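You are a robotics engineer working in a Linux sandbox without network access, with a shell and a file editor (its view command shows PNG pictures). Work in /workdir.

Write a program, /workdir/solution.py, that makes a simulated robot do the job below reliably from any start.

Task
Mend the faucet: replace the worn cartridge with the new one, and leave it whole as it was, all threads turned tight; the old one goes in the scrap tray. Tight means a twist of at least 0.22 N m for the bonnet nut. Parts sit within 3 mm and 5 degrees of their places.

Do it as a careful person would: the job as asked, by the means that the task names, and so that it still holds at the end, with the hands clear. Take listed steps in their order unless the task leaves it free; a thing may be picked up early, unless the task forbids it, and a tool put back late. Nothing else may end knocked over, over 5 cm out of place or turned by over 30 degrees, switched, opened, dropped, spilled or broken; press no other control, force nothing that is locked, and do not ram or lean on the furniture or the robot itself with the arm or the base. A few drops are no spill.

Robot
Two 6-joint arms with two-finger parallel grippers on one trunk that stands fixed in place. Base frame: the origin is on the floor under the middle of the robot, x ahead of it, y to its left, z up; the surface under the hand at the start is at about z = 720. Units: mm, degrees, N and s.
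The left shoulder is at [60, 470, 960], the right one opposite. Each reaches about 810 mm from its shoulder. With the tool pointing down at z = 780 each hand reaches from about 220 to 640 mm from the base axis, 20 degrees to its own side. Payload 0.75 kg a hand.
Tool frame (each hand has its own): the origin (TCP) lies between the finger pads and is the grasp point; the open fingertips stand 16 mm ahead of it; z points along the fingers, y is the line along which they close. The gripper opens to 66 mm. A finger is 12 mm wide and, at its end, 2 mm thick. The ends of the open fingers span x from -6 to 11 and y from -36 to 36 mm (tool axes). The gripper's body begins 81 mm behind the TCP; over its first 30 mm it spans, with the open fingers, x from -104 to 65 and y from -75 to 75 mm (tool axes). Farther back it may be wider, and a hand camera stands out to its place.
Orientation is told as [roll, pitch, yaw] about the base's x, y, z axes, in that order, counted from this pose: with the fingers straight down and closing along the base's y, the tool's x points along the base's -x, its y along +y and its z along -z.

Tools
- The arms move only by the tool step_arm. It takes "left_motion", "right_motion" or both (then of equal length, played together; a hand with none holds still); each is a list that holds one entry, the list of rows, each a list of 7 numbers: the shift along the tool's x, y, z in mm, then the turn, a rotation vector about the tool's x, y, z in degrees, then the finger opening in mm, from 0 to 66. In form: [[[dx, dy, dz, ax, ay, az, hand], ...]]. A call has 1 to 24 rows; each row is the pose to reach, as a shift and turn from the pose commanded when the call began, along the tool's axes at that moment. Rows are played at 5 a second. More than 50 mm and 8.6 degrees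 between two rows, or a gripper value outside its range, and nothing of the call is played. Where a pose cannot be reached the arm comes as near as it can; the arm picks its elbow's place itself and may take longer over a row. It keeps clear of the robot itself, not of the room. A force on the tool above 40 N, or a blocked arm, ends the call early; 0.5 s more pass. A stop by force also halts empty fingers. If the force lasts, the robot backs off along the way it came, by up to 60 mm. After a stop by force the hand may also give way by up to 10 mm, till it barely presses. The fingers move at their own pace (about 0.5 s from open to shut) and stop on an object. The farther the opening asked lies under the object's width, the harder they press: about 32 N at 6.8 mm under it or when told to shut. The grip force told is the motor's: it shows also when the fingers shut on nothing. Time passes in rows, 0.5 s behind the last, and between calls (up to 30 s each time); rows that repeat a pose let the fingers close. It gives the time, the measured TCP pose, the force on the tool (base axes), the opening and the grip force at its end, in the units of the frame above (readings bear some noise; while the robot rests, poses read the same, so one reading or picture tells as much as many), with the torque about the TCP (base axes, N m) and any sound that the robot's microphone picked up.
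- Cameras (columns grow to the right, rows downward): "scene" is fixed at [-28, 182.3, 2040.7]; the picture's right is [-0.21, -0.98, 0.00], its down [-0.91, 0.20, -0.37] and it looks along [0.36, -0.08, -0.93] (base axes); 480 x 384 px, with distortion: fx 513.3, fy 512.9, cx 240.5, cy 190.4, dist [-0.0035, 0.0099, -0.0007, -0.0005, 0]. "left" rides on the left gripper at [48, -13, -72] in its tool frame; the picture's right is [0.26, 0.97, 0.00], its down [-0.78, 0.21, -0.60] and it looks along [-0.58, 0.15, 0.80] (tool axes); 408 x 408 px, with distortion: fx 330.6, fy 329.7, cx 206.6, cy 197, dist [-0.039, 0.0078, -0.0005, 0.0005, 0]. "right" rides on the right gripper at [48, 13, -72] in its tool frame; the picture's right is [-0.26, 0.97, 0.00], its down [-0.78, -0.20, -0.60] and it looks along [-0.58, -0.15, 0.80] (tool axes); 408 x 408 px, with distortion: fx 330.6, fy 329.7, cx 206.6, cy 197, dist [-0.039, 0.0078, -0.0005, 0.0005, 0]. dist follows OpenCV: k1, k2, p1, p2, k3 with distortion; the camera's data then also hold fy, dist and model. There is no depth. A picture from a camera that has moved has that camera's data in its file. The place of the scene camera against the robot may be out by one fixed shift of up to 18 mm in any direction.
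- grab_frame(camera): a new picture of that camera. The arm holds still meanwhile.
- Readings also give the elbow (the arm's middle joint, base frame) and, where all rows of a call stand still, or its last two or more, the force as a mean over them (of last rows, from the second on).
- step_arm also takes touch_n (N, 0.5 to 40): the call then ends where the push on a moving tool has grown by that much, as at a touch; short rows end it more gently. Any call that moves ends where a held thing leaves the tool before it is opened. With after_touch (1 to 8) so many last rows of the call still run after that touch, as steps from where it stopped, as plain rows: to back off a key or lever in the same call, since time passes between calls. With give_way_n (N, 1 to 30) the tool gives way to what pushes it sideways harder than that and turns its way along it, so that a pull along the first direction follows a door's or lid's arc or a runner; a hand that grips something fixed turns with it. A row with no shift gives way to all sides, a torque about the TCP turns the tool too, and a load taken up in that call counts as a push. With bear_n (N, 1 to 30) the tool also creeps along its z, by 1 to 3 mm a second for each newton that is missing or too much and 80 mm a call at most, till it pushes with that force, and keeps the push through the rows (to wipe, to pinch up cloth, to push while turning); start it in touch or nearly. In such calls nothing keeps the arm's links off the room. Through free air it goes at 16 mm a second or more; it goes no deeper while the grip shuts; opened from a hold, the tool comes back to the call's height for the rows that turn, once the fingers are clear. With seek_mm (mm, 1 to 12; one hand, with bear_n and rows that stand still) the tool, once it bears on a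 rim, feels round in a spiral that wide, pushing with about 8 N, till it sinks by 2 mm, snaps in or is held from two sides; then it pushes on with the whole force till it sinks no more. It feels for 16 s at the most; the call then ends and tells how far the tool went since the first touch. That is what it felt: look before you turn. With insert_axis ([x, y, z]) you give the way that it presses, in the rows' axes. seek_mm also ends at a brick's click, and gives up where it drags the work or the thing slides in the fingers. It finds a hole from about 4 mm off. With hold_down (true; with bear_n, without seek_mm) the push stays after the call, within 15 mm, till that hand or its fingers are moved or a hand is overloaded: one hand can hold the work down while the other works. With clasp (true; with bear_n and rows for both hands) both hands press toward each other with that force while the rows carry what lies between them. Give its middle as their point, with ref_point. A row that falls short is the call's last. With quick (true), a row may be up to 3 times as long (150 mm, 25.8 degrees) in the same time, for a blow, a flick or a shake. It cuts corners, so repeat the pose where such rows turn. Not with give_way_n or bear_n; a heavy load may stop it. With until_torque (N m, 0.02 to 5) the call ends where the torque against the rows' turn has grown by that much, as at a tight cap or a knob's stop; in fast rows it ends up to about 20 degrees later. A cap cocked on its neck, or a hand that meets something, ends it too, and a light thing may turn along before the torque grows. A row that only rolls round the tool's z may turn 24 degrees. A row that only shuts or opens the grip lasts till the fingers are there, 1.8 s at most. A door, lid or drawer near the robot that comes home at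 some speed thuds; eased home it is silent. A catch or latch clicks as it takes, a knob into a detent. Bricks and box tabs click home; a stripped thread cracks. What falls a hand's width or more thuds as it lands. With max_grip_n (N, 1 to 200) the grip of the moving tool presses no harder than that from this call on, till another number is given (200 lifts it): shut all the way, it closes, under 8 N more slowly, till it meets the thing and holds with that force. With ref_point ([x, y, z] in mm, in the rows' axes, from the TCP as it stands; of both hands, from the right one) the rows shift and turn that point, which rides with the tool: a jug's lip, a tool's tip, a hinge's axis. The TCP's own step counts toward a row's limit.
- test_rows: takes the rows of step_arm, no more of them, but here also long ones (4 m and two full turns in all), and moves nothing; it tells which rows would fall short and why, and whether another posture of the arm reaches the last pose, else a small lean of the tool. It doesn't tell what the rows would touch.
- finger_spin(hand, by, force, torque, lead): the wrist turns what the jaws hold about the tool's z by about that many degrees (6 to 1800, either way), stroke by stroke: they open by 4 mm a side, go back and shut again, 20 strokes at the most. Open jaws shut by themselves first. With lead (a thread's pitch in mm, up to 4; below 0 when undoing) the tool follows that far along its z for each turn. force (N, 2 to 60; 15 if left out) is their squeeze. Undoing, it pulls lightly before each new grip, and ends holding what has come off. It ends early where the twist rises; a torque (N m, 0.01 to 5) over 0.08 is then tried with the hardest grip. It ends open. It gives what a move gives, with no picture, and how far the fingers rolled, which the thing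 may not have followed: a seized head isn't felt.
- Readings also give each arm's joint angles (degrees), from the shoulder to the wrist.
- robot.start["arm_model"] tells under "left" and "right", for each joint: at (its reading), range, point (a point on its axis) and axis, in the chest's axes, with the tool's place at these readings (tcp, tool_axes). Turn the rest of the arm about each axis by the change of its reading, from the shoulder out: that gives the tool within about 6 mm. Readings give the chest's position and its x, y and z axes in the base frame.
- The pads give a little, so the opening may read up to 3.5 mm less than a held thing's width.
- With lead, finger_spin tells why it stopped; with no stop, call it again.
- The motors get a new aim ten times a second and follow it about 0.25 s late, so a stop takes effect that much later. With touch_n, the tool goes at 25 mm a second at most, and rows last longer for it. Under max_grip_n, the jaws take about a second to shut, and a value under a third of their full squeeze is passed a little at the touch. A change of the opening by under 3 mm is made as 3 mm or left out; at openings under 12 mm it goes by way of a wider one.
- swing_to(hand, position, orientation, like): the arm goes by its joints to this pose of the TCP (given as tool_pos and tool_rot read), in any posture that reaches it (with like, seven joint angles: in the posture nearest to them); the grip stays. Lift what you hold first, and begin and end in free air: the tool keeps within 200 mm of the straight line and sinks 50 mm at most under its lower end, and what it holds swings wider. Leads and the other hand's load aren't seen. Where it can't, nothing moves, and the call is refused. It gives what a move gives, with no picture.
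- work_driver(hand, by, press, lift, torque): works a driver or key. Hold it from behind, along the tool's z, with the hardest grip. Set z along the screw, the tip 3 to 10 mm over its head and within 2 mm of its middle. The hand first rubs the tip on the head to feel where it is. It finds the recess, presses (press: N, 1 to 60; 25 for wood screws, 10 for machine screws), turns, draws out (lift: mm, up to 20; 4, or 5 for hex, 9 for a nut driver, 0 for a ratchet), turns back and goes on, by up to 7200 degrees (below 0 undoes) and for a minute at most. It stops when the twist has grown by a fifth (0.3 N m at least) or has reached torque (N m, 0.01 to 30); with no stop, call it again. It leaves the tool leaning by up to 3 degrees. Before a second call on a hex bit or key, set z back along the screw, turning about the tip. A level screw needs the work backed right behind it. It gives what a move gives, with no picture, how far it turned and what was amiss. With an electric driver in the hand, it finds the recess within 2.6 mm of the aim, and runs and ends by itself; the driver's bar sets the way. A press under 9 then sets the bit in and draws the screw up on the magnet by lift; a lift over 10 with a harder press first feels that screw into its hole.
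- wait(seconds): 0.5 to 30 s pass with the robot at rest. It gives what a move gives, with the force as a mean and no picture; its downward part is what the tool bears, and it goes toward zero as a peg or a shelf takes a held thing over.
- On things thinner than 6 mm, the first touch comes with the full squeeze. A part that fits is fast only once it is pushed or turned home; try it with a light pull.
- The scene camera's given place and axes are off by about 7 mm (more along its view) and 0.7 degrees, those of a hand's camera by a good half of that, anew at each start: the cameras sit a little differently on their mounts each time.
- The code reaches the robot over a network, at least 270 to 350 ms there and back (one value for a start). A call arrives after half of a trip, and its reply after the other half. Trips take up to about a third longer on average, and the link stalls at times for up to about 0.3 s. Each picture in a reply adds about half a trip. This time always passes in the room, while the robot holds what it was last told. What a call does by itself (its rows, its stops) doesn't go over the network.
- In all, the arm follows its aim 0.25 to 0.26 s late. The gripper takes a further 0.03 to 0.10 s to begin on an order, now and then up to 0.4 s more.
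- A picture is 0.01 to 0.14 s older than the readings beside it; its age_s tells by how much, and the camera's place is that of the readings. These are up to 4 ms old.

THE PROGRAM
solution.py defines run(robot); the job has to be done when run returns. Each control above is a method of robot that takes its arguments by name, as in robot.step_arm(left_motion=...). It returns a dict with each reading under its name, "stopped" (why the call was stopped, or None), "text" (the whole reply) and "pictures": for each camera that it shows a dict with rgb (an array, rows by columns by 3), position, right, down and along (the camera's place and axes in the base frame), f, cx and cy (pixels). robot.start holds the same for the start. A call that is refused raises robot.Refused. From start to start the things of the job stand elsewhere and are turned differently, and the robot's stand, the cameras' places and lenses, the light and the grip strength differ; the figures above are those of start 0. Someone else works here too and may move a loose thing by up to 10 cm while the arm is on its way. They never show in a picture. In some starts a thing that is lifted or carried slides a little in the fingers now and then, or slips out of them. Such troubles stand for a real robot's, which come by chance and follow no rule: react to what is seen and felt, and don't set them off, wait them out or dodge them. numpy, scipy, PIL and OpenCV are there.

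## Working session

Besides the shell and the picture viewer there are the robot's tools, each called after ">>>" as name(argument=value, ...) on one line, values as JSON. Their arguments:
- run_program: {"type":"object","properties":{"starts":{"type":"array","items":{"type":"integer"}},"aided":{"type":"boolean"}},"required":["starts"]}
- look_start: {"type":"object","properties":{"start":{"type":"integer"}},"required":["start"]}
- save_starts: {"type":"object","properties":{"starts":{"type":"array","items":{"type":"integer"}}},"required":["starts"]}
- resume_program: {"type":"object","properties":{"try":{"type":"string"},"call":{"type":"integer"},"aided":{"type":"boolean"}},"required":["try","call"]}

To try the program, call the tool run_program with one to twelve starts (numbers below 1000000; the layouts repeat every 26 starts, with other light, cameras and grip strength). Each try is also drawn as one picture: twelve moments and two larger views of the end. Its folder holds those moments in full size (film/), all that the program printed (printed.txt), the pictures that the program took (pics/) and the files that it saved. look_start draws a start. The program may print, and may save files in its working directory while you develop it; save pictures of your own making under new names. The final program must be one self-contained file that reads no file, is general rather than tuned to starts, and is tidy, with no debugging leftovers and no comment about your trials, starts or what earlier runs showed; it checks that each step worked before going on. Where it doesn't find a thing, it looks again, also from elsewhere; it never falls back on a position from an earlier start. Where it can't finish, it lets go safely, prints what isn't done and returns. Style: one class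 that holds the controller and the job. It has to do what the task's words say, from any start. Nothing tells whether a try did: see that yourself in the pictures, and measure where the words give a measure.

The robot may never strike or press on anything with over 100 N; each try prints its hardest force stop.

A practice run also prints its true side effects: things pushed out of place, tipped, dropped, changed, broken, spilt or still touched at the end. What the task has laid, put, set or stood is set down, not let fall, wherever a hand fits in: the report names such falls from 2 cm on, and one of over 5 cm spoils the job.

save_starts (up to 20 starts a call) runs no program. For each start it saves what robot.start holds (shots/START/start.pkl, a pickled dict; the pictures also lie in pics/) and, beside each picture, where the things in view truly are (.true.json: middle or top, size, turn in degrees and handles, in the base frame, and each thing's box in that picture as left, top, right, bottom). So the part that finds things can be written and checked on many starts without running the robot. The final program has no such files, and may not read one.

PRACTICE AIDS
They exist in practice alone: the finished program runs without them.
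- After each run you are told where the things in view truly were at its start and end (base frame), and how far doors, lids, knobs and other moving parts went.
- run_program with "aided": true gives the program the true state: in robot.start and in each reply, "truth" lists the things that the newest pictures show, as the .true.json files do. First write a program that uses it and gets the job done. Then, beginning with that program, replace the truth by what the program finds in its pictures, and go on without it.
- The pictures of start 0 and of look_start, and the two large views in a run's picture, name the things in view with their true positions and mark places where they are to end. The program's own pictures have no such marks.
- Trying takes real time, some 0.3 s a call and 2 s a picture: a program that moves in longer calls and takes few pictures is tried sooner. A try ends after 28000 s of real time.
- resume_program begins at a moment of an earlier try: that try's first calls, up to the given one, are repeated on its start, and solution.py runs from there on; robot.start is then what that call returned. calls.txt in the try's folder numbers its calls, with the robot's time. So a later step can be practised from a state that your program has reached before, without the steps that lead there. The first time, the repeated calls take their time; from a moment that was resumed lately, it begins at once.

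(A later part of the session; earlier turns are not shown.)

View /workdir/dev/s.png

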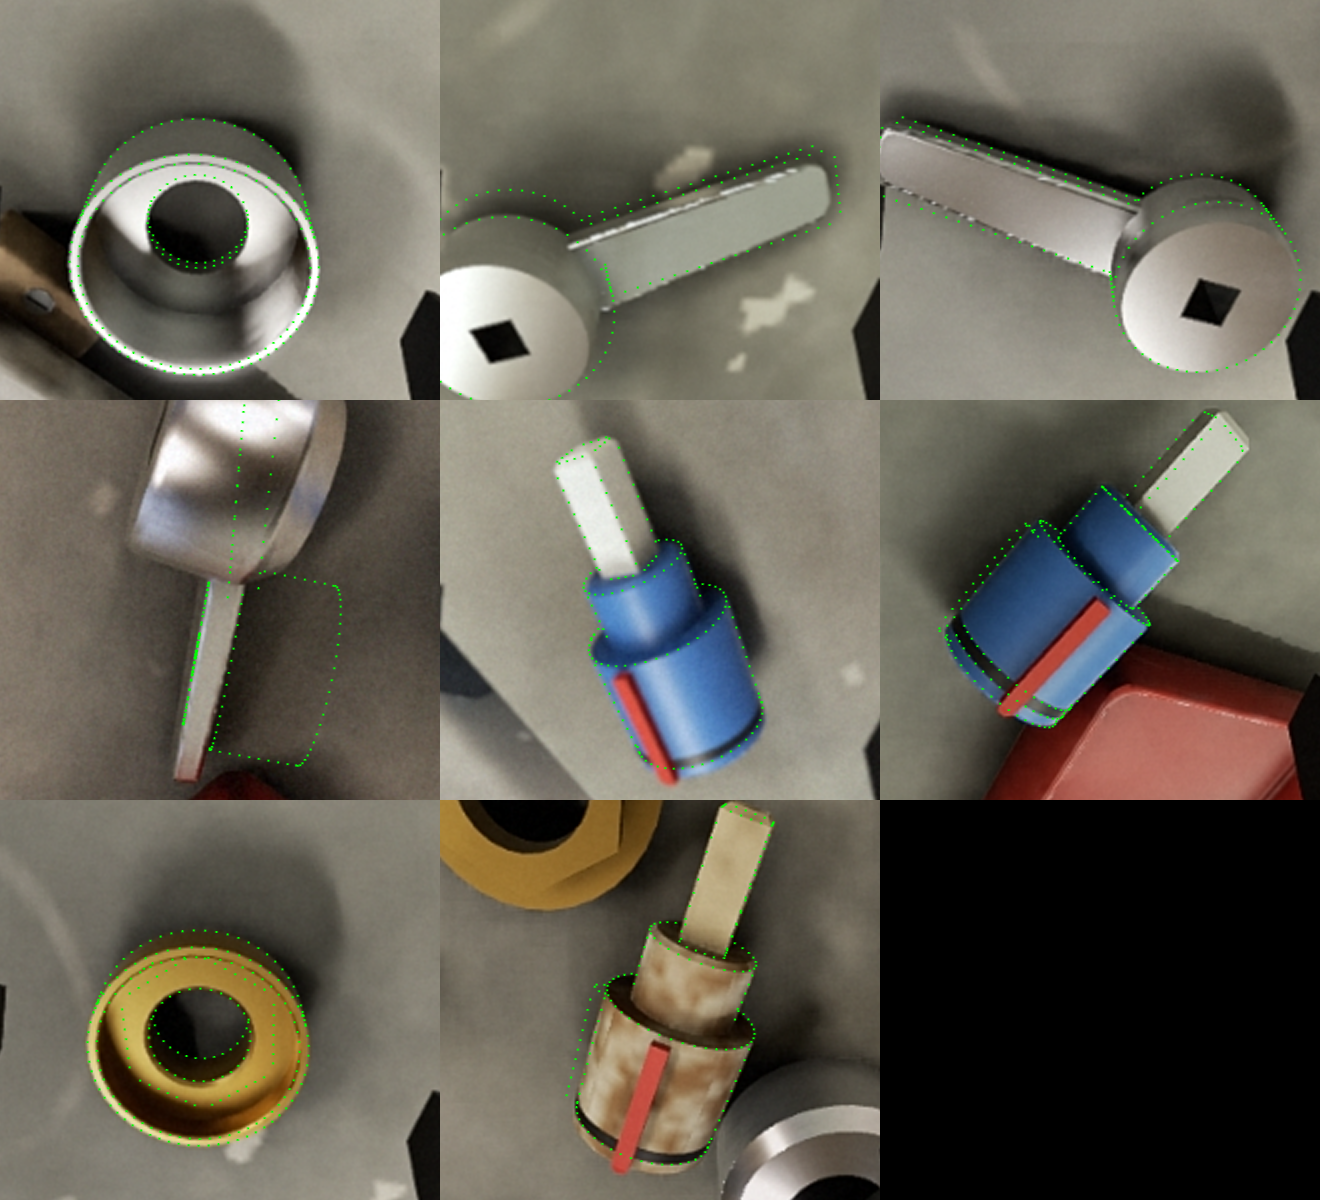

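```bash
cd /workdir; ls; ls src dev; wc -l src/*.py; cat src/p1.py
```

```text
dev
pics
runs
shots
solution.py
src
start0
v
dev:
__pycache__
a1.py
a10.py
a11.py
a12.py
a13.py
a14.py
a2.py
a3.py
a4.py
a5.py
a6.py
a7.py
a8.py
a9.py
ba.py
ba4.pkl
build.py
c4.py
d1.py
d2.py
d3.py
ds.py
e1.py
e10.py
e11.py
e12.py
e2.py
e3.py
e4.py
e5.py
e6.py
e7.py
e8.py
e9.py
ed.py
ef.py
g1.npy
g1.py
g2.py
hx.py
hy.py
kin.py
lg.py
lib0.py
lost.pkl
prog.py
resume.txt
s.png
scenes.pkl
sh.py
sl.py
sm.py
sv.py
t1.py
t2.py
t3.py
t4.py
t5.py
t6.py
t7.py
t8.py
tp.py
valid_v1.py
vw.py
vz.py
x1.py
x2.py
x3.py
x4.py
x5.py
x6.py

src:
p1.py
p2.py
p3.py
p4.py
p5.py
  598 src/p1.py
  184 src/p2.py
  255 src/p3.py
  224 src/p4.py
  260 src/p5.py
 1521 total
"""Mend a faucet: strip it, scrap the worn cartridge, fit the new one and build it up again.

Units are mm, degrees and N. Poses are 4 x 4 matrices. A part's frame has its origin in the
middle of its underside, z up, and x toward its key or handle.
"""
import itertools
from contextlib import suppress
from types import SimpleNamespace

import cv2
import numpy as np
from scipy.optimize import least_squares
from scipy.spatial.transform import Rotation

TABLE = 720.0
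HANDS = ("left", "right")
JOINTS = [0, 1, 3, 4, 5, 6]
UP = np.array([0.0, 0.0, 1.0])
FINGERS_DOWN = np.diag([-1.0, 1.0, -1.0, 1.0])
ALONE = np.eye(4)
STIFFNESS = np.array([1.6, 1.75, 2.2, 0.3, 0.6, 0.23])  # of the joints, N m a degree
WRIST = 200.0  # from the wrist's centre to the TCP
REACH = 596.0  # from the shoulder to the wrist's centre
OPEN = 66.0
RIM = 129.0  # height of the faucet's threaded rim over the table
TIGHT = 0.48  # twist that the nut is turned to, N m, of which the wrist's friction takes a tenth
# How far an arm may be off: joint zeros, shift and tilt of its foot, shift and turn of its camera.
ARM_ERROR = np.array([1.5, 1.2, 1.2, 3, 3, 2, 3, 3, 3, .3, .3, .1, 4, 4, 5, .4, .4, .4])


# ---------------------------------------------------------------- poses

def pose(shift=(0, 0, 0), turn=(0, 0, 0)):
    matrix = np.eye(4)
    matrix[:3, :3] = cv2.Rodrigues(np.radians(np.asarray(turn, float)))[0]
    matrix[:3, 3] = shift
    return matrix


def from_axes(place, axes):
    return pose(place, Rotation.from_matrix(np.array(axes, float).T).as_rotvec(degrees=True))


def upright(place, yaw=0.0):
    return pose(place, (0, 0, yaw))


def inverse(matrix):
    return np.linalg.inv(matrix)


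def carry(matrix, points):
    return np.asarray(points, float) @ matrix[:3, :3].T + matrix[:3, 3]


def raised(matrix, height):
    return pose((0, 0, height)) @ matrix


def rotvec(matrix):
    return Rotation.from_matrix(matrix[:3, :3]).as_rotvec(degrees=True)


def nudged(matrix, step):
    """The pose shifted and turned along its own axes."""
    return matrix @ pose(step[:3], step[3:])


def between(first, second):
    """The step that takes the first pose to the second, along the first one's axes."""
    step = inverse(first) @ second
    return np.r_[step[:3, 3], rotvec(step)]


def gap_to(first, second):
    """The shift and turn from the first pose to the second, along the base's axes."""
    return np.r_[second[:3, 3] - first[:3, 3], rotvec(second @ inverse(first))]


def yaw_of(matrix):
    return np.degrees(np.arctan2(matrix[1, 0] - matrix[0, 1], matrix[0, 0] + matrix[1, 1]))


def tilt_of(matrix):
    return np.degrees(np.arccos(np.clip(matrix[2, 2], -1, 1)))


def wrapped(angle):
    return (angle + 180) % 360 - 180


def norm(vector, axis=None):
    return np.linalg.norm(vector, axis=axis)


# ---------------------------------------------------------------- shapes

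def rectangle(x0, x1, y0, y1):
    return [(x0, y0), (x1, y0), (x1, y1), (x0, y1)]


def turned(corners, angle):
    return [tuple(carry(upright((0, 0, 0), angle), (x, y, 0))[:2]) for x, y in corners]


# wall: (radius, z) up the outside. holes: (radius, bottom, top). rings: edges (radius, z, x, y).
# under: (radius, z) of more rings, which show when it is seen from the side or from below.
# blocks: (corners, bottom, top, rise along x, which edges show: top, bottom, vertical).
# berth: how much more room the arms give it.
CARTRIDGE = dict(
    wall=[(17.5, 0), (17.5, 34.5), (12, 34.6), (12, 49.5)],
    under=[(17.5, 0), (17.5, 6), (12, 34.6)],
    rings=[(17.5, 3, 0, 0), (17.5, 34.5, 0, 0), (12, 49.5, 0, 0)],
    blocks=[(rectangle(-5, 5, -5, 5), 49.5, 75.9, 0, "tbv"), (rectangle(16, 20.4, -2.3, 2.3), 1, 32.5, 0, "tv")])
SHAPES = dict(
    faucet=dict(
        wall=[(36, 38.6), (36, 42), (28.4, 47), (28.4, 120), (22.9, 120.1), (22.9, 129)],
        holes=[(18.3, 95.4, 130)],
        rings=[(36, 38.6, 0, 0), (28.4, 120, 0, 0), (22.9, 129, 0, 0), (18.3, 126.6, 0, 0),
               (3.2, 95.4, -3.8, 7), (3.2, 95.4, -3.8, -7)],
        blocks=[(rectangle(-59.3, 59.3, -84.6, 84.6), 14, 38.6, 0, "t"),
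                (rectangle(-80, 80, 45, 80), 0, 14, 0, ""), (rectangle(-80, 80, -80, -45), 0, 14, 0, ""),
                (turned(rectangle(20, 160, -11, 11), -68), 75, 118, 0, "")]),
    lever=dict(
        wall=[(21.8, 0), (21.8, 21.4), (16.9, 28.8)],
        rings=[(21.8, 0, 0, 0), (21.8, 21.4, 0, 0), (16.9, 28.8, 0, 0), (2.9, 28.8, 0, 5), (2.9, 28.8, 0, -5)],
        under=[],
        blocks=[(rectangle(15, 82, -9.3, 9.3), 16, 22.3, 0.11, "t")]),
    dome=dict(
        wall=[(28.4, 0), (28.4, 25), (24.4, 30), (13.3, 32)],
        holes=[(13.3, -1, 33), (26.5, -1, 28)],
        under=[(26.5, 0), (13.3, 29)],
        rings=[(28.4, 0, 0, 0), (28.4, 25, 0, 0), (24.4, 30, 0, 0), (13.3, 32, 0, 0)]),
    nut=dict(
        wall=[(25.5, 0), (25.5, 11.4)],
        holes=[(12.4, -1, 23), (23.4, -1, 10)],
        under=[(23.4, 0), (12.4, 10)],
        rings=[(25.5, 0, 0, 0), (25.5, 11.4, 0, 0), (12.4, 22.4, 0, 0)],
        blocks=[([turned([(20.8, 0)], a)[0] for a in range(0, 360, 60)], 10, 22.4, 0, "t")]),
    worn=CARTRIDGE,
    new=CARTRIDGE,
    tray=dict(
        blocks=[(rectangle(-65, 65, 45, 50), 0, 28, 0, "t"), (rectangle(-65, 65, -50, -45), 0, 28, 0, "t"),
                (rectangle(60, 65, -50, 50), 0, 28, 0, "t"), (rectangle(-65, -60, -50, 50), 0, 28, 0, "t")]),
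    leaflet=dict(blocks=[(rectangle(0, 302, -210, 210), -60, 0, 0, "")], berth=18),
    table=dict(blocks=[(rectangle(-2000, 2000, -2000, 2000), -200, 0, 0, "")], berth=-4),
    trunk=dict(blocks=[(rectangle(-250, 185, -590, 590), 790, 840, 0, "")], berth=10))

ANY_TURN = sorted(range(-160, 181, 20), key=abs)
# seat: height of its underside on the faucet. entry: how far above the seat it first meets its fit.
# grip: height of the TCP above its underside. width: what the jaws close on.
# turns: how the hand may be turned on it, the best first. vague: how little its own turn is known.
# top: height and opening at which the fingertips can press it home.
PARTS = dict(
    lever=dict(seat=153.0, entry=17.5, grip=21.0, width=43.6, vague=8, top=(28.8, 0), turned_over=[(-0.087, 0, -0.996)],
               turns=(0, 25, -25, 180, 155, -155, 50, -50, 130, -130)),
    dome=dict(seat=120.0, entry=12.5, grip=25.0, width=56.8, vague=0.01, top=(31.3, 34), turned_over=[-UP], turns=ANY_TURN),
    nut=dict(seat=121.0, entry=11.0, grip=21.0, width=51.0, vague=17, turned_over=[-UP], turns=ANY_TURN),
    worn=dict(seat=94.5, entry=34.5, grip=69.0, width=10.0, vague=25, turned_over=[], turns=(0, 90, -90, 180)),
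    new=dict(seat=94.5, entry=34.5, grip=69.0, width=10.0, vague=25, top=(49.5, 16), turned_over=[], turns=(0, 90, -90, 180)))
NAMES = dict(lever="lever", dome="dome", nut="bonnet nut", worn="worn cartridge", new="new cartridge", tray="scrap tray")
STEPS = (("lever", "table"), ("dome", "table"), ("nut", "table"), ("worn", "tray"),
         ("new", "faucet"), ("nut", "faucet"), ("dome", "faucet"), ("lever", "faucet"))
ROUND = ("dome", "nut")
SNAPPING = ("dome", "lever")
CARTRIDGES = ("worn", "new")


def finger_shape(width):
    """The edges of the two fingers that the hand's camera sees, in the tool frame."""
    lines = []
    for side in (-1, 1):
        flip = np.array([1, side, 1])
        inner = width / 2 + 0.05
        lines += [(flip * (8.6, inner + 3.1, 13), flip * (12.6, inner + 11.8, -7)),
                  (flip * (7.0, inner, 16), flip * (-0.8, inner, 16)),
                  (flip * (-2.8, inner + 0.3, 13), flip * (-19.6, inner + 5.0, -34))]
    return dict(lines=lines)


def outline(shape, eye):
    """Points on a shape's edges and contours as seen from the eye, with the edges' directions."""
    points, along = [], []
    lines = list(shape.get("lines", []))
    low = eye[2] < 0.4 * norm(eye)
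    for radius, z, x, y in shape.get("rings", []) + [(*ring, 0, 0) for ring in shape.get("under", []) if low]:
        t = np.linspace(0, 2 * np.pi, max(16, int(2.5 * radius)), endpoint=False)
        points.append(np.c_[x + radius * np.cos(t), y + radius * np.sin(t), z + 0 * t])
        along.append(np.c_[-np.sin(t), np.cos(t), 0 * t])
    wall = shape.get("wall", [])
    for (r0, z0), (r1, z1) in zip(wall, wall[1:]):
        if z1 - z0 > 9 and r0 == r1:
            spread = np.arccos(min(1, r0 / (np.hypot(*eye[:2]) + 1e-6)))
            for t in np.arctan2(eye[1], eye[0]) + np.array([-spread, spread]):
                lines.append([(r0 * np.cos(t), r0 * np.sin(t), z) for z in (z0, z1)])
    for corners, bottom, top, rise, shown in shape.get("blocks", []):
        for a, b in zip(corners, corners[1:] + corners[:1]):
            for kind, ends in (("t", ((a, top), (b, top))), ("b", ((a, bottom), (b, bottom))),
                               ("v", ((a, bottom), (a, top)))):
                if kind in shown or (low and kind == "b" and "under" in shape):
                    lines.append([(x, y, z + rise * x) for (x, y), z in ends])
    for a, b in np.array(lines, float):
        count = max(2, int(0.7 * norm(b - a) ** 0.8))
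        points.append(a + np.linspace(0, 1, count + 2)[1:-1, None] * (b - a))
        along.append(np.tile((b - a) / norm(b - a), (count, 1)))
    return np.vstack(points), np.vstack(along)


def inside(shape, points, skin=0.3):
    x, y, z = np.moveaxis(points, -1, 0)
    radius = np.hypot(x, y)
    solid = np.zeros(x.shape, bool)
    if "wall" in shape:
        r, h = np.array(shape["wall"], float).T
        solid = (z > h[0] + skin) & (z < h[-1] - skin) & (radius < np.interp(z + skin, h, r) - skin)
    for corners, bottom, top, rise, _ in shape.get("blocks", []):
        block = (z - rise * x > bottom + skin) & (z - rise * x < top - skin)
        for (xa, ya), (xb, yb) in zip(corners, corners[1:] + corners[:1]):
            block &= (xb - xa) * (y - ya) - (yb - ya) * (x - xa) > skin * np.hypot(xb - xa, yb - ya)
        solid |= block
    for size, bottom, top in shape.get("holes", []):
        solid &= (radius > size + skin) | (z < bottom - skin) | (z > top + skin)
    return solid


def hidden(points, eye, solids):
    """Which points one of the solids (shape, pose) hides from the eye."""
    toward = (eye - points) / norm(eye - points, 1)[:, None]
    rays = points[:, None] + np.r_[1:12:1.5, 13:40:3, 40:190:6][None, :, None] * toward[:, None]
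    covered = np.zeros(len(points), bool)
    for shape, place in solids:
        covered |= inside(shape, carry(inverse(place), rays)).any(1)
    return covered


# ---------------------------------------------------------------- pictures

def camera_pose(picture):
    return from_axes(picture["position"], [picture[key] for key in ("right", "down", "along")])


def make_view(picture, camera):
    """A picture made ready for measuring: its edge strengths and its colours with the cast taken out."""
    rgb = cv2.GaussianBlur(np.float32(picture["rgb"]), (0, 0), 0.8)
    gx, gy = (cv2.Scharr(rgb, -1, *order, scale=1 / 32) for order in ((1, 0), (0, 1)))
    lit = rgb[rgb.min(2) > 0.5 * np.percentile(rgb.min(2), 80)]
    return dict(
        camera=camera,
        focus=np.array([picture["f"], picture.get("fy", picture["f"])]),
        centre=np.array([picture["cx"], picture["cy"]]),
        dist=np.array(picture.get("dist", np.zeros(5)), float),
        colour=rgb / np.float32(np.median(lit, 0)),
        tensor=np.dstack([(gx * gx - gy * gy).mean(2), 2 * (gx * gy).mean(2)]),
        grain=max(2.5, 2.2 * float(np.median(np.sqrt((gx * gx + gy * gy).mean(2))))),
        free=np.pad(np.ones(np.array(rgb.shape[:2]) - 6, np.float32), 3))


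def project(view, points):
    local = carry(inverse(view["camera"]), points)
    x, y = np.moveaxis(np.clip(local[..., :2] / np.maximum(local[..., 2:], 1), -1.5, 1.5), -1, 0)
    k1, k2, p1, p2, k3 = view["dist"]
    r = x * x + y * y
    scale = 1 + r * (k1 + r * (k2 + r * k3))
    bent = np.stack([x * scale + 2 * p1 * x * y + p2 * (r + 2 * x * x),
                     y * scale + p1 * (r + 2 * y * y) + 2 * p2 * x * y], -1)
    return bent * view["focus"] + view["centre"]


def sight_line(view, pixel):
    flat = np.array([[(pixel - view["centre"]) / view["focus"]]])
    return view["camera"][:3, :3] @ np.r_[cv2.undistortPoints(flat, np.eye(3), view["dist"]).ravel(), 1]


def on_level(view, pixel, z):
    """Where the line of sight through a pixel meets the height z."""
    eye, line = view["camera"][:3, 3], sight_line(view, pixel)
    return eye + line * (z - eye[2]) / min(line[2], -1e-3)


def sample(image, pixels):
    flat = np.float32(pixels).reshape(-1, 2)
    grid = np.pad(flat, ((0, -len(flat) % 1024 or 1024), (0, 0))).reshape(-1, 1024, 2)
    values = cv2.remap(image, grid, None, cv2.INTER_LINEAR).reshape(-1, *image.shape[2:])
    return values[:len(flat)].reshape(*pixels.shape[:-1], *image.shape[2:])


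def across(tensor, normal):
    """The strength of edges that have this normal."""
    nx, ny = np.moveaxis(normal, -1, 0)
    return np.sqrt(np.maximum(tensor[..., 0] * (nx * nx - ny * ny) + tensor[..., 1] * 2 * nx * ny, 0))


def drawn(view, place, points, along):
    """Where edge points fall in the picture, and the edges' normals there."""
    pixels = project(view, carry(place, points))
    tangent = project(view, carry(place, points + 0.2 * along)) - pixels
    return pixels, tangent[:, ::-1] * (1, -1) / (norm(tangent, 1)[:, None] + 1e-9)


def seen_edges(view, group, place, blockers):
    """The edge points of a rigid group of (shape, pose) that nothing solid hides, in the group's frame."""
    eye = carry(inverse(place), view["camera"][:3, 3])
    edges = [(local, *outline(shape, carry(inverse(local), eye))) for shape, local in group]
    points = np.vstack([carry(local, p) for local, p, _ in edges])
    along = np.vstack([t @ local[:3, :3].T for local, _, t in edges])
    shown = ~hidden(points, eye, group + [(shape, inverse(place) @ at) for shape, at in blockers])
    return points[shown], along[shown]


def nearest_edges(view, pixels, normals, reach):
    """For each point: how far along its normal the likeliest edge lies, and how clear that edge is."""
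    steps = np.arange(-reach - 1, reach + 1.1, 0.5)
    scan = pixels[:, None] + steps[None, :, None] * normals[:, None]
    sideways = normals[:, None, ::-1] * (1, -1)
    profile = sum(across(sample(view["tensor"], scan + k * sideways), normals[:, None]) for k in (-1.2, 0, 1.2)) / 3
< truncated lines 411-425 >
... project(view, carry(place, points))) > 0.9
            if free.sum() < 20:
                return dict(pose=start, cov=inverse(prior), support=0.0, shown=0.0)
            points, along = points[free], along[free]
        pixels, normals = drawn(view, place, points, along)
        offsets, clear = nearest_edges(view, pixels, normals, reach)
        slopes = np.array([((project(view, carry(nudged(place, step), points)) - pixels) * normals).sum(1) * 100
                           for step in np.eye(6) / 100]).T
        step, pull = np.zeros(6), prior @ between(place, expected)
        for softness in (0.5, 0.5, 0.3, 0.3, 0.3):
            misfit = offsets - slopes @ step
            weights = clear / (1 + (misfit / (softness * reach)) ** 2) ** 2
            information = slopes.T @ (slopes * weights[:, None]) + prior
            step = np.linalg.solve(information, slopes.T @ (weights * offsets) + pull)
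        place = nudged(place, step)
    return dict(pose=place, cov=inverse(information), support=float(np.mean(clear * (abs(misfit) < 1))),
                shown=float(free.mean()))


def edge_maps(view, margin=120):
    """For twelve directions: how much an edge near each pixel stands out from its surroundings."""
    if "maps" not in view:
        maps = []
        for angle in np.radians(np.arange(0, 180, 15)):
            strength = np.float32(across(view["tensor"], np.array([np.cos(angle), np.sin(angle)]))) ** 2
            clear = cv2.dilate(strength / (strength + 2 * view["grain"] ** 2), np.ones((2, 2)), anchor=(0, 0))
            contrast = cv2.GaussianBlur(clear, (0, 0), 1) - cv2.GaussianBlur(clear, (0, 0), 7)
            maps.append(np.pad(contrast * view["free"], margin))
        view["maps"] = np.array(maps)
    return view["maps"], margin


def search(view, group, expected, spread, window, tries, blockers=()):
    """Slide the outlines of poses near the expected one over the picture. Gives (score, pose), best first."""
    points, along = seen_edges(view, group, expected, blockers)
    if len(points) < 20:
        return []
    thin = max(1, len(points) // 160)
    points, along = points[::thin], along[::thin]
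    maps, margin = edge_maps(view)
    patches = np.lib.stride_tricks.sliding_window_view(maps, (2 * window + 1,) * 2, (1, 2))
    steps = np.random.default_rng(0).uniform(-1.8, 1.8, (tries, 6)) * spread
    steps[0] = 0
    middle, results = points.mean(0), []
    anchor = carry(expected, middle)
    for step in steps:
        place = nudged(expected, step)
        depth = anchor - view["camera"][:3, 3]
        depth /= norm(depth)
        centre = anchor + depth * (depth @ (place[:3, 3] - expected[:3, 3]))
        place[:3, 3] += centre - carry(place, middle)
        pixels, normals = drawn(view, place, points, along)
        u, v = np.clip(np.int32(np.round(pixels)) + margin - window, 0, np.array(patches.shape[2:0:-1]) - 1).T
        bins = np.int32(np.round(np.degrees(np.arctan2(normals[:, 1], normals[:, 0])) / 15)) % 12
        votes = patches[bins, v, u].mean(0)
        dv, du = np.unravel_index(votes.argmax(), votes.shape)
        results.append((float(votes.max()), place, centre, np.array([du, dv]) - window))
    best = []
    for score, place, centre, shift in sorted(results, key=lambda result: -result[0])[:4]:
        pixel = project(view, centre)
        distance = carry(inverse(view["camera"]), centre)[2]
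        best.append((score, pose((sight_line(view, pixel + shift) - sight_line(view, pixel)) * distance) @ place))
    return best


def locate(view, group, expected, spread, window, tries, blockers=()):
    """The pose near the expected one that the picture's edges bear out best."""
    starts = [expected] + [place for _, place in search(view, group, expected, spread, window, tries, blockers)]
    fits = [refine(view, group, start, expected, spread, blockers) for start in starts]
    return max(fits, key=lambda fit: fit["support"] * min(1, 0.5 + fit["shown"]))


def tints(view):
    """How red, blue and yellow each pixel is."""
    if "tints" not in view:
        r, g, b = np.moveaxis(view["colour"], -1, 0)
        level = view["colour"].max(2) + 0.15
        view["tints"] = dict(red=(r - g - np.maximum(g - b, 0)) / level, blue=(b - r) / level,
                             yellow=(np.minimum(r, 1.3 * g) - b) / level)
    return view["tints"]


def blobs(mask, least):
    """(pixel, area) of a mask's patches, the largest first."""
    count, _, stats, centres = cv2.connectedComponentsWithStats(np.uint8(mask))
    found = [(centres[i], stats[i, 4]) for i in range(1, count) if stats[i, 4] >= least]
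    return sorted(found, key=lambda blob: -blob[1])


def lever_dots(view, z):
    """Poses of a lever whose red and blue dots would lie at the height z."""
    reds, blues = (blobs(tints(view)[name] * view["free"] > 0.22, 6)[:25] for name in ("red", "blue"))
    found = []
    for (red, red_area), (blue, blue_area) in itertools.product(reds, blues):
        a, b = on_level(view, red, z), on_level(view, blue, z)
        size = 2 * np.sqrt(red_area / np.pi) / (norm(red - blue) + 1e-6)
        misfit = abs(np.log(norm(b - a) / 10 + 1e-6)) + abs(np.log(red_area / blue_area)) / 3 + abs(size - 0.58)
        if misfit < 0.7:
            yaw = np.degrees(np.arctan2(b[1] - a[1], b[0] - a[0])) - 90
            found.append((misfit, upright((a + b) / 2 - 28.8 * UP, yaw)))
    return [place for _, place in sorted(found, key=lambda item: item[0])]


PLAN_CORNER, PLAN_CELL, PLAN_SIZE = np.array([150.0, -600.0]), 4.0, (190, 300)


def plan_of(view, image, z):
    """An image of the view laid out on the level z, with x down the rows and y along them."""
    cells = np.stack(np.indices(PLAN_SIZE), -1) * PLAN_CELL + PLAN_CORNER
    return sample(image, project(view, np.dstack([cells, np.full(PLAN_SIZE, z)])))


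def match_patches(plan, patches, yaws, count=1, allowed=1):
    """Where on a plan a pattern of weighted rectangles (x0, x1, y0, y1, weight) answers best."""
    half = int(max(np.hypot(max(map(abs, p[:2])), max(map(abs, p[2:4]))) for p in patches) / PLAN_CELL) + 1
    grid = np.dstack([*(np.indices((2 * half + 1,) * 2) - half) * PLAN_CELL, np.zeros((2 * half + 1,) * 2)])
    answers = []
    for yaw in yaws:
        x, y, _ = np.moveaxis(carry(upright((0, 0, 0), -yaw), grid), -1, 0)
        masks = [((x >= x0) & (x <= x1) & (y >= y0) & (y <= y1), weight) for x0, x1, y0, y1, weight in patches]
        kernel = sum(mask * weight / mask.sum() for mask, weight in masks)
        answers.append(cv2.filter2D(np.float32(plan), -1, np.float32(kernel)))
    best, turn, found = np.max(answers, 0) * allowed, np.argmax(answers, 0), []
    for _ in range(count):
        cell = np.unravel_index(best.argmax(), best.shape)
        found.append((float(best[cell]), upright((*(np.array(cell) * PLAN_CELL + PLAN_CORNER), TABLE), yaws[turn[cell]])))
        cv2.circle(best, (int(cell[1]), int(cell[0])), 30, -1, -1)
    return found


def framed(half_x, half_y, rim, weight):
    """A rectangle that counts for a place, in a frame that counts against it."""
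    x, y = half_x + rim, half_y + rim
    return [(-half_x, half_x, -half_y, half_y, 1), (half_x + 6, x, -y, y, -weight / 4), (-x, -half_x - 6, -y, y, -weight / 4),
            (-x, x, half_y + 6, y, -weight / 4), (-x, x, -y, -half_y - 6, -weight / 4)]


def faucet_guesses(view):
    """(strength, place) where the faucet may stand: on a slab thick with dark specks, with plain table round it."""
    colour = plan_of(view, view["colour"], TABLE + 39)
    grey = cv2.GaussianBlur(np.log(colour.max(2) + 0.3), (0, 0), 1.2)
    xx, yy, xy = (cv2.Sobel(grey, -1, *order) for order in ((2, 0), (0, 2), (1, 1)))
    specks = np.clip((xx + yy) / 2 - np.hypot((xx - yy) / 2, xy), 0.02, 0.12) * 100
    plain = (np.ptp(colour, axis=2) < 0.15) & (cv2.erode(plan_of(view, view["free"], TABLE + 39), np.ones((7, 7))) > 0.9)
    return match_patches(np.where(plain, specks, 2), framed(62, 85, 70, 1), range(0, 180, 15), 3)


def leaflet_guess(view, faucet):
    """(score, pose) of the leaflet: a white sheet that leans back behind the faucet, brighter than what surrounds it."""
    white = cv2.morphologyEx(view["colour"].min(2), cv2.MORPH_CLOSE, np.ones((3, 3)))
    table = np.median(sample(white, project(view, carry(faucet, [(x, y, 0) for x in range(-120, 121, 30)
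                                                                for y in (-250, -200, -150, 150, 200, 250)]))))
    paper = np.tanh(np.log(white / table + 1e-3) / 0.25).clip(0) * view["free"] + 0.5 * (1 - view["free"])
    rim = ([(0, y, 1, 0) for y in range(-200, 201, 25)]
           + [(x, 210 * side, 0, -side) for x in range(20, 200, 25) for side in (-1, 1)])
    pairs = np.array([[(x + k * dx, y + k * dy, 0) for x, y, dx, dy in rim] for k in (10, -10)], float)
    feet = np.array([(x, y, 0) for x in range(-330, -80, 8) for y in range(-240, 241, 8)], float)
    feet, best = feet @ faucet[:3, :3].T + faucet[:3, 3], (-1, None)
    for yaw in yaw_of(faucet) + np.arange(144, 217, 3):
        lean = upright((0, 0, 0), yaw) @ pose(turn=(0, -61.3, 0))
        inner, outer = sample(paper, project(view, carry(lean, pairs)[:, None] + feet[:, None]))
        scores = (inner - outer).mean(1)
        best = max(best, (float(scores.max()), pose(feet[scores.argmax()]) @ lean), key=lambda guess: guess[0])
    return best


def tray_guess(view):
    red = plan_of(view, np.float32(tints(view)["red"] > 0.25), TABLE + 20)
    return match_patches(red, framed(62, 47, 30, 0.5), range(0, 180, 5))[0]


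def tinted_spots(view, tint, z):
    """(strength, place) of the patches of a tint that have about the size of a part, the strongest first."""
    plan = plan_of(view, np.float32(np.clip(tints(view)[tint], 0, 0.6)), z)
    return match_patches(plan, framed(14, 14, 40, 1), [0], 4)


def tint_share(view, tint, points):
    """The share of these points, as far as the view shows them, that have a tint; None if it shows too few."""
    pixels = project(view, points)
    shown = sample(view["free"], pixels) > 0.9
    return float(np.mean(sample(np.float32(tints(view)[tint]), pixels)[shown] > 0.2)) if shown.sum() > 3 else None


def keyed(view, place, blockers):
    """Of the four turns that a cartridge's square stem allows, the one that its red rib bears out."""
    rib = [(20.4, y, z) for y in (-1, 1) for z in range(6, 33, 5)] + [(x, y, 32.5) for x in (18.5, 19.5) for y in (-1, 0, 1)]
    scores = []
    for turn in (0, 90, 180, 270):
        turned_place = place @ pose(turn=turn * UP)
        points = carry(turned_place, rib)
        points = points[~hidden(points, view["camera"][:3, 3], [(CARTRIDGE, turned_place), *blockers])]
        share = tint_share(view, "red", points) if len(points) else None
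        scores.append((0.3 if share is None else share - 0.1 / len(points), turned_place))
    return max(scores, key=lambda item: item[0])


def looks_right(view, name, place):
    """Whether a thing at this pose has the colour that it should have."""
    tint, radius, z = dict(new=("blue", 15, 34.5), worn=("blue", 15, 34.5), nut=("yellow", 16, 22.4),
                           dome=("yellow", 19, 31), lever=("yellow", 12, 29), tray=("red", 40, 4))[name]
    share = tint_share(view, tint, carry(place, [(*turned([(radius, 0)], a)[0], z) for a in range(0, 360, 15)]))
    return share is None or (share > 0.4) == (name in ("new", "nut", "tray"))


def find_part(view, name, expected, spread, window, blockers):
    """The fit of a thing near its expected pose, or None."""
    group = [(SHAPES[name], ALONE)]
    fit = locate(view, group, expected, np.array(spread, float), window, 40, blockers)
    if name in CARTRIDGES:
        key, place = keyed(view, fit["pose"], blockers)
        fit = dict(refine(view, group, place, place, np.array(spread, float), blockers), key=key)
    return fit if fit["support"] > 0.45 and fit["shown"] > 0.3 and looks_right(view, name, fit["pose"]) else None


def standing_guesses(view, name, around, blockers):
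    """Poses at which a thing may stand on the table about a place, the likeliest first."""
    if name == "lever":
        return lever_dots(view, TABLE + 28.8)[:3]
    if name == "tray":
        return [tray_guess(view)[1]]
    found = []
    for x, y in itertools.product(range(-160, 161, 40), repeat=2):
        spot = np.array([around[0] + x, around[1] + y, TABLE])
        distance = norm(spot - view["camera"][:3, 3])
        if sample(view["free"], project(view, spot + [[0, 0, 25]]))[0] > 0.5:
            found += search(view, [(SHAPES[name], ALONE)], upright(spot), np.array([0, 0, 0, 0, 0, PARTS[name]["vague"]]),
                            int(24 * view["focus"][0] / distance), 6, blockers)[:1]
    found = [(score, place) for score, place in found if looks_right(view, name, place)]
    return [upright((*place[:2, 3], TABLE), yaw_of(place)) for _, place in sorted(found, key=lambda item: -item[0])[:4]]


def resting(name, place):
    """The part tipped into the nearest attitude that it can rest in, with its middle over the origin."""
    up = place[2, :3]
    sides = [(0, 1, 0), (0, -1, 0)] if name == "lever" else [np.r_[up[:2], 0] / (norm(up[:2]) + 1e-9)]
    rest = max([UP, *sides, *PARTS[name]["turned_over"]], key=lambda way: up @ way)
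    if rest is UP:
        return upright((0, 0, 0), yaw_of(place))
    tip = Rotation.align_vectors([UP], [place[:3, :3] @ rest])[0]
    place = pose(turn=tip.as_rotvec(degrees=True)) @ pose(turn=rotvec(place))
    points = carry(place, outline(SHAPES[name], -UP)[0])
    return pose(-np.r_[(points.min(0) + points.max(0))[:2] / 2, points[:, 2].min()]) @ place


def fallen_poses(name):
    """All the ways in which a part may lie about the origin."""
    turns = [(0, 0, 0), (180, 0, 0), (90, 0, 0)] + [(-90, 0, 0)] * (name == "lever")
    for turn in turns:
        rest = resting(name, pose(turn=turn))
        if name == "lever" or abs(rest[2, 2]) < 0.5:
            yield from (upright((0, 0, 0), yaw) @ rest for yaw in range(0, 360, 15))
        else:
            yield from (upright((0, 0, 0), yaw) @ rest for yaw in (0, 20, 40))


def headroom(name):
    """How far above its seat a part is clear of the faucet and its stem."""
    return PARTS[name]["entry"] + 12.5 if name in CARTRIDGES else max(30, 182 - PARTS[name]["seat"])


def grasps(name, exact, variant):
    """Poses of the tool in a part's frame. Exact work takes those from straight above; variant 0 has the best first."""
    part = PARTS[name]
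    turns = np.roll(part["turns"], -variant * (len(part["turns"]) // 4))
    tilts = (0,) if exact else (0, 10, -10, 18, -18, 26, -26, 36, -36, 48, -48)
    shifts = ((0, 0),) if exact or name not in CARTRIDGES else ((0, 0), (9, 0), (9, 7), (9, -7))
    return [upright((part["grip"] + lift - 10) * UP, turn) @ pose(turn=(lean, tilt, 0)) @ pose(10 * UP, (180, 0, 0))
            for lift, lean in shifts for tilt in tilts for turn in turns]
```

```bash
cd /workdir; sed -n 345,375p src/p1.py; cat src/p2.py
```

```text
    return dict(pose=place, cov=inverse(information), support=float(np.mean(clear * (abs(misfit) < 1))),
                shown=float(free.mean()))


def edge_maps(view, margin=120):
    """For twelve directions: how much an edge near each pixel stands out from its surroundings."""
    if "maps" not in view:
        maps = []
        for angle in np.radians(np.arange(0, 180, 15)):
            strength = np.float32(across(view["tensor"], np.array([np.cos(angle), np.sin(angle)]))) ** 2
            clear = cv2.dilate(strength / (strength + 2 * view["grain"] ** 2), np.ones((2, 2)), anchor=(0, 0))
            contrast = cv2.GaussianBlur(clear, (0, 0), 1) - cv2.GaussianBlur(clear, (0, 0), 7)
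            maps.append(np.pad(contrast * view["free"], margin))
        view["maps"] = np.array(maps)
    return view["maps"], margin


def search(view, group, expected, spread, window, tries, blockers=()):
    """Slide the outlines of poses near the expected one over the picture. Gives (score, pose), best first."""
    points, along = seen_edges(view, group, expected, blockers)
    if len(points) < 20:
        return []
    thin = max(1, len(points) // 160)
    points, along = points[::thin], along[::thin]
    maps, margin = edge_maps(view)
    patches = np.lib.stride_tricks.sliding_window_view(maps, (2 * window + 1,) * 2, (1, 2))
    steps = np.random.default_rng(0).uniform(-1.8, 1.8, (tries, 6)) * spread
    steps[0] = 0
    middle, results = points.mean(0), []
    anchor = carry(expected, middle)
    for step in steps:


def mask(view, pixels):
    """Leave what lies between these pixels out of what is measured in a view."""
    covered = cv2.fillConvexPoly(np.zeros(view["free"].shape, np.uint8), cv2.convexHull(np.int32(pixels)), 1)
    view["free"] *= 1 - cv2.dilate(covered, np.ones((7, 7)))


def mask_fingers(view, tool, width):
    for front, tip, back in project(view, carry(tool, finger_shape(width)["lines"])).reshape(2, 3, 2, 2):
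        mask(view, [*(a + 700 * (b - a) / norm(b - a) for a, b in (front, back)), front[0], *tip, back[0]])


# ---------------------------------------------------------------- arms

def read_tool(reply, hand):
    turn = Rotation.from_euler("xyz", reply[hand + "_tool_rot"], degrees=True).as_rotvec(degrees=True)
    return pose(reply[hand + "_tool_pos"], turn) @ FINGERS_DOWN


def make_arm(start, hand):
    """An arm's build and state.

    q: its joints as read. aim: the pose its motors aim at. trim: how far the joints have lately
    fallen short. error: how its true build differs from the told one. hold: the held part's pose in the tool frame.
    """
    model, chest = start["arm_model"][hand], from_axes(start["chest position"], start["chest axes"])
    axes = np.array(model["axis"])[JOINTS] @ chest[:3, :3].T
    points, zero = carry(chest, model["point"])[JOINTS], np.array(model["at"])[JOINTS]
    tool = read_tool(start, hand)
    return SimpleNamespace(
        hand=hand, axes=axes / norm(axes, 1)[:, None], points=points, shoulder=points[1], zero=zero,
        limits=np.array(model["range"])[JOINTS].T, home=chest @ from_axes(model["tcp"], model["tool_axes"]),
        mount=inverse(tool) @ camera_pose(start["pictures"][hand]), error=np.zeros(18), sightings=[],
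        q=zero, aim=tool, anchored=False, trim=np.zeros(6), opening=OPEN, width=OPEN, held=None, hold=None)


def chain(arm, q):
    """The tool's pose as the motors tell it, its Jacobian (for degrees), and a point on each joint's axis."""
    frame, axes, points = np.eye(4), [], []
    for axis, point, angle in zip(arm.axes, arm.points, q - arm.zero):
        axes.append(frame[:3, :3] @ axis)
        points.append(frame[:3, :3] @ point + frame[:3, 3])
        turn = pose(turn=axis * angle)
        turn[:3, 3] = point - turn[:3, :3] @ point
        frame = frame @ turn
    tool = frame @ arm.home
    return tool, np.vstack([np.radians(np.cross(axes, tool[:3, 3] - points).T), np.transpose(axes)]), points


def joint_step(arm, q, target, weights, damping):
    """The change of the joints that takes the told pose toward a target, each joint held back by its damping."""
    tool, jacobian, _ = chain(arm, q)
    scale = np.asarray(weights, float)[:, None]
    slopes = np.vstack([jacobian * scale, np.eye(6) * damping])
    return np.linalg.lstsq(slopes, np.r_[gap_to(tool, target) * weights, np.zeros(6)])[0]


def fused(arm, q, tool):
    """The joints that fit both their own readings and the reading of the tool's pose."""
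    return q + joint_step(arm, q, tool, (4, 4, 4, 20, 20, 20), 28)


def solve(arm, target, q):
    """The joints near q at which the motors tell this pose."""
    for _ in range(30):
        step = joint_step(arm, q, target, np.ones(6), 0.01)
        q = q + step * min(1, 20 / (abs(step).max() + 1e-9))
        if abs(step).max() < 0.01:
            break
    return q


def foot(arm, error):
    return pose(arm.shoulder + error[6:9], error[9:12]) @ pose(-arm.shoulder)


def true_tool(arm, q=None, error=None):
    q, error = arm.q if q is None else q, arm.error if error is None else error
    return foot(arm, error) @ chain(arm, q + error[:6])[0]


def stretch(arm, tool):
    return norm(carry(tool, (0, 0, -WRIST)) - carry(foot(arm, arm.error), arm.shoulder))


def joints_for(arm, tool, near=None):
    """The joints that truly bring the tool to this pose, elbow up, or None where it is out of reach."""
    if not 190 < stretch(arm, tool) < REACH + (0 if near is None else 6):
        return None
    target, fresh = inverse(foot(arm, arm.error)) @ tool, near is None
    if fresh:
        near = np.array([0.0, 25, 70, 0, 85, 0])
        a, b = (carry(p, (0, 0, -WRIST)) - arm.shoulder for p in (chain(arm, near)[0], target))
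        near[0] = arm.axes[0, 2] * np.degrees(np.arctan2(a[0] * b[1] - a[1] * b[0], a[:2] @ b[:2]))
        last, jacobian, _ = chain(arm, near)
        near[5] = yaw_of(inverse(last) @ target) * np.sign(jacobian[3:, 5] @ last[:3, 2])
    q = solve(arm, target, near) - arm.error[:6]
    if fresh:
        q[5] = wrapped(q[5])
    room = np.minimum(q - arm.limits[0], arm.limits[1] - q)
    fine = room.min() > (7 if fresh else 0) and q[4] > 12 and norm(between(true_tool(arm, q), tool)) < 0.1
    return q if fine else None


def slack(arm, q, sense):
    """How far the aim must lie from the joints to move each one down (-1) or up (1), or to hold it still (0)."""
    out = norm((carry(chain(arm, q)[0], (0, 0, -WRIST)) - arm.shoulder)[:2]) / 500
    sag = np.array([0, -1.55 * out, -0.33, 0, 0, 0])
    friction = np.array([0.18, 0.45 + 0.75 * out, 0.42, 0.17, 0.22, 0.2])
    return sag + sense * friction + arm.trim


def leading(arm, q, force):
    """The aim that takes the joints to q against a force from below, and whether the motors allow all of that lead."""
    tool, jacobian, _ = chain(arm, arm.q)
    for share in np.linspace(1, 0, 30):
        aim = q - np.degrees(jacobian[2]) * share * force / 1000 / STIFFNESS
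        aim += slack(arm, q, np.clip((aim - arm.q) / 0.15, -1, 1))
        lead = between(tool, chain(arm, aim)[0])
        if norm(lead[:3]) < 80 and norm(lead[3:]) < 9.3:
            break
    return aim, share == 1


def eased(count):
    return (1 - np.cos(np.pi * np.arange(1, count + 1) / count)) / 2


def hand_points(hand, width):
    """Points on the fingers, the gripper's body, the camera and the wrist, in the tool frame."""
    fingers = [(x, side * y, z) for side in (-1, 1) for z in (16, 5, -10, -25, -40, -60)
               for x in (-2 - 0.36 * (16 - z), 3, 8 + 0.2 * (16 - z)) for y in (width / 2, width / 2 + 2 + 0.44 * (16 - z))]
    body = [(x, y, z) for x in np.linspace(-104, 65, 10) for y in np.linspace(-75, 75, 9) for z in (-81, -111)]
    camera = [(48 + x, (-13 if hand == "left" else 13) + y, z)
              for x in (-15, 5, 25) for y in (-22, 0, 22) for z in (-60, -85)]
    wrist = [(x, y, z) for x in (-50, 0, 50) for y in (-50, 0, 50) for z in (-140, -170, -200)]
    return np.array(fingers + body + camera + wrist, float)


def arm_points(arm, q, extra):
    """Points on an arm from its elbow to the extra ones, which are given in the tool frame."""
    tool, elbow = true_tool(arm, q), chain(arm, q)[2][2]
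    forearm = elbow + np.linspace(0, 1, 8)[:, None] * (carry(tool, (0, 0, -WRIST)) - elbow)
    return np.vstack([carry(tool, extra), forearm - 40 * UP])


def tipped(arm, tool, pivot, angle):
    """The tool's pose swung about a point, its wrist toward the arm's shoulder."""
    outward = np.r_[(pivot - arm.shoulder)[:2], 0]
    return pose(pivot, np.cross(outward / norm(outward), UP) * angle) @ pose(-pivot) @ tool


def lifted_joints(arm, q, height):
    """The joints with the tool raised to a height, and drawn in as far as the arm's length demands."""
    tool = true_tool(arm, q)
    if tool[2, 3] >= height:
        return q
    tool[2, 3] = height
    while stretch(arm, tool) > REACH - 5:
        inward = (arm.shoulder - carry(tool, (0, 0, -WRIST)))[:2]
        tool[:2, 3] += 6 * inward / norm(inward)
    return joints_for(arm, tool, q)


def backed_joints(arm, q, way):
    """The joints with a leaning tool drawn back on the level, out from under what it has reached under."""
    tool = true_tool(arm, q)
    return joints_for(arm, pose(-way * tool[:3, 2] * (1, 1, 0)) @ tool, q) if way else q


def paced(arm, start, end, pace=1.0):
    """A smooth path from one set of joint angles to another, in rows that the robot takes."""
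    step = between(chain(arm, start)[0], chain(arm, end)[0])
    length = max(norm(step[:3]) / 28, norm(step[3:]) / 5.2, abs(end - start).max() / 5.2) / pace
    stops = np.linspace(start, end, int(length / 17) + 2)
    count = max(2, int(length / (len(stops) - 1)) + 1)
    return [[a + (b - a) * t for t in eased(count)] for a, b in zip(stops, stops[1:])]


def sighting(view, fit, q):
    """What a calibration needs of a fit: the joints (None for the fingers), the pose as the camera saw it, its weight."""
    cov = 4 * fit["cov"] + np.diag(np.square([0.3, 0.3, 0.3, 0.1, 0.1, 0.1]))
    return q, inverse(view["camera"]) @ fit["pose"], inverse(np.linalg.cholesky(cov))
```

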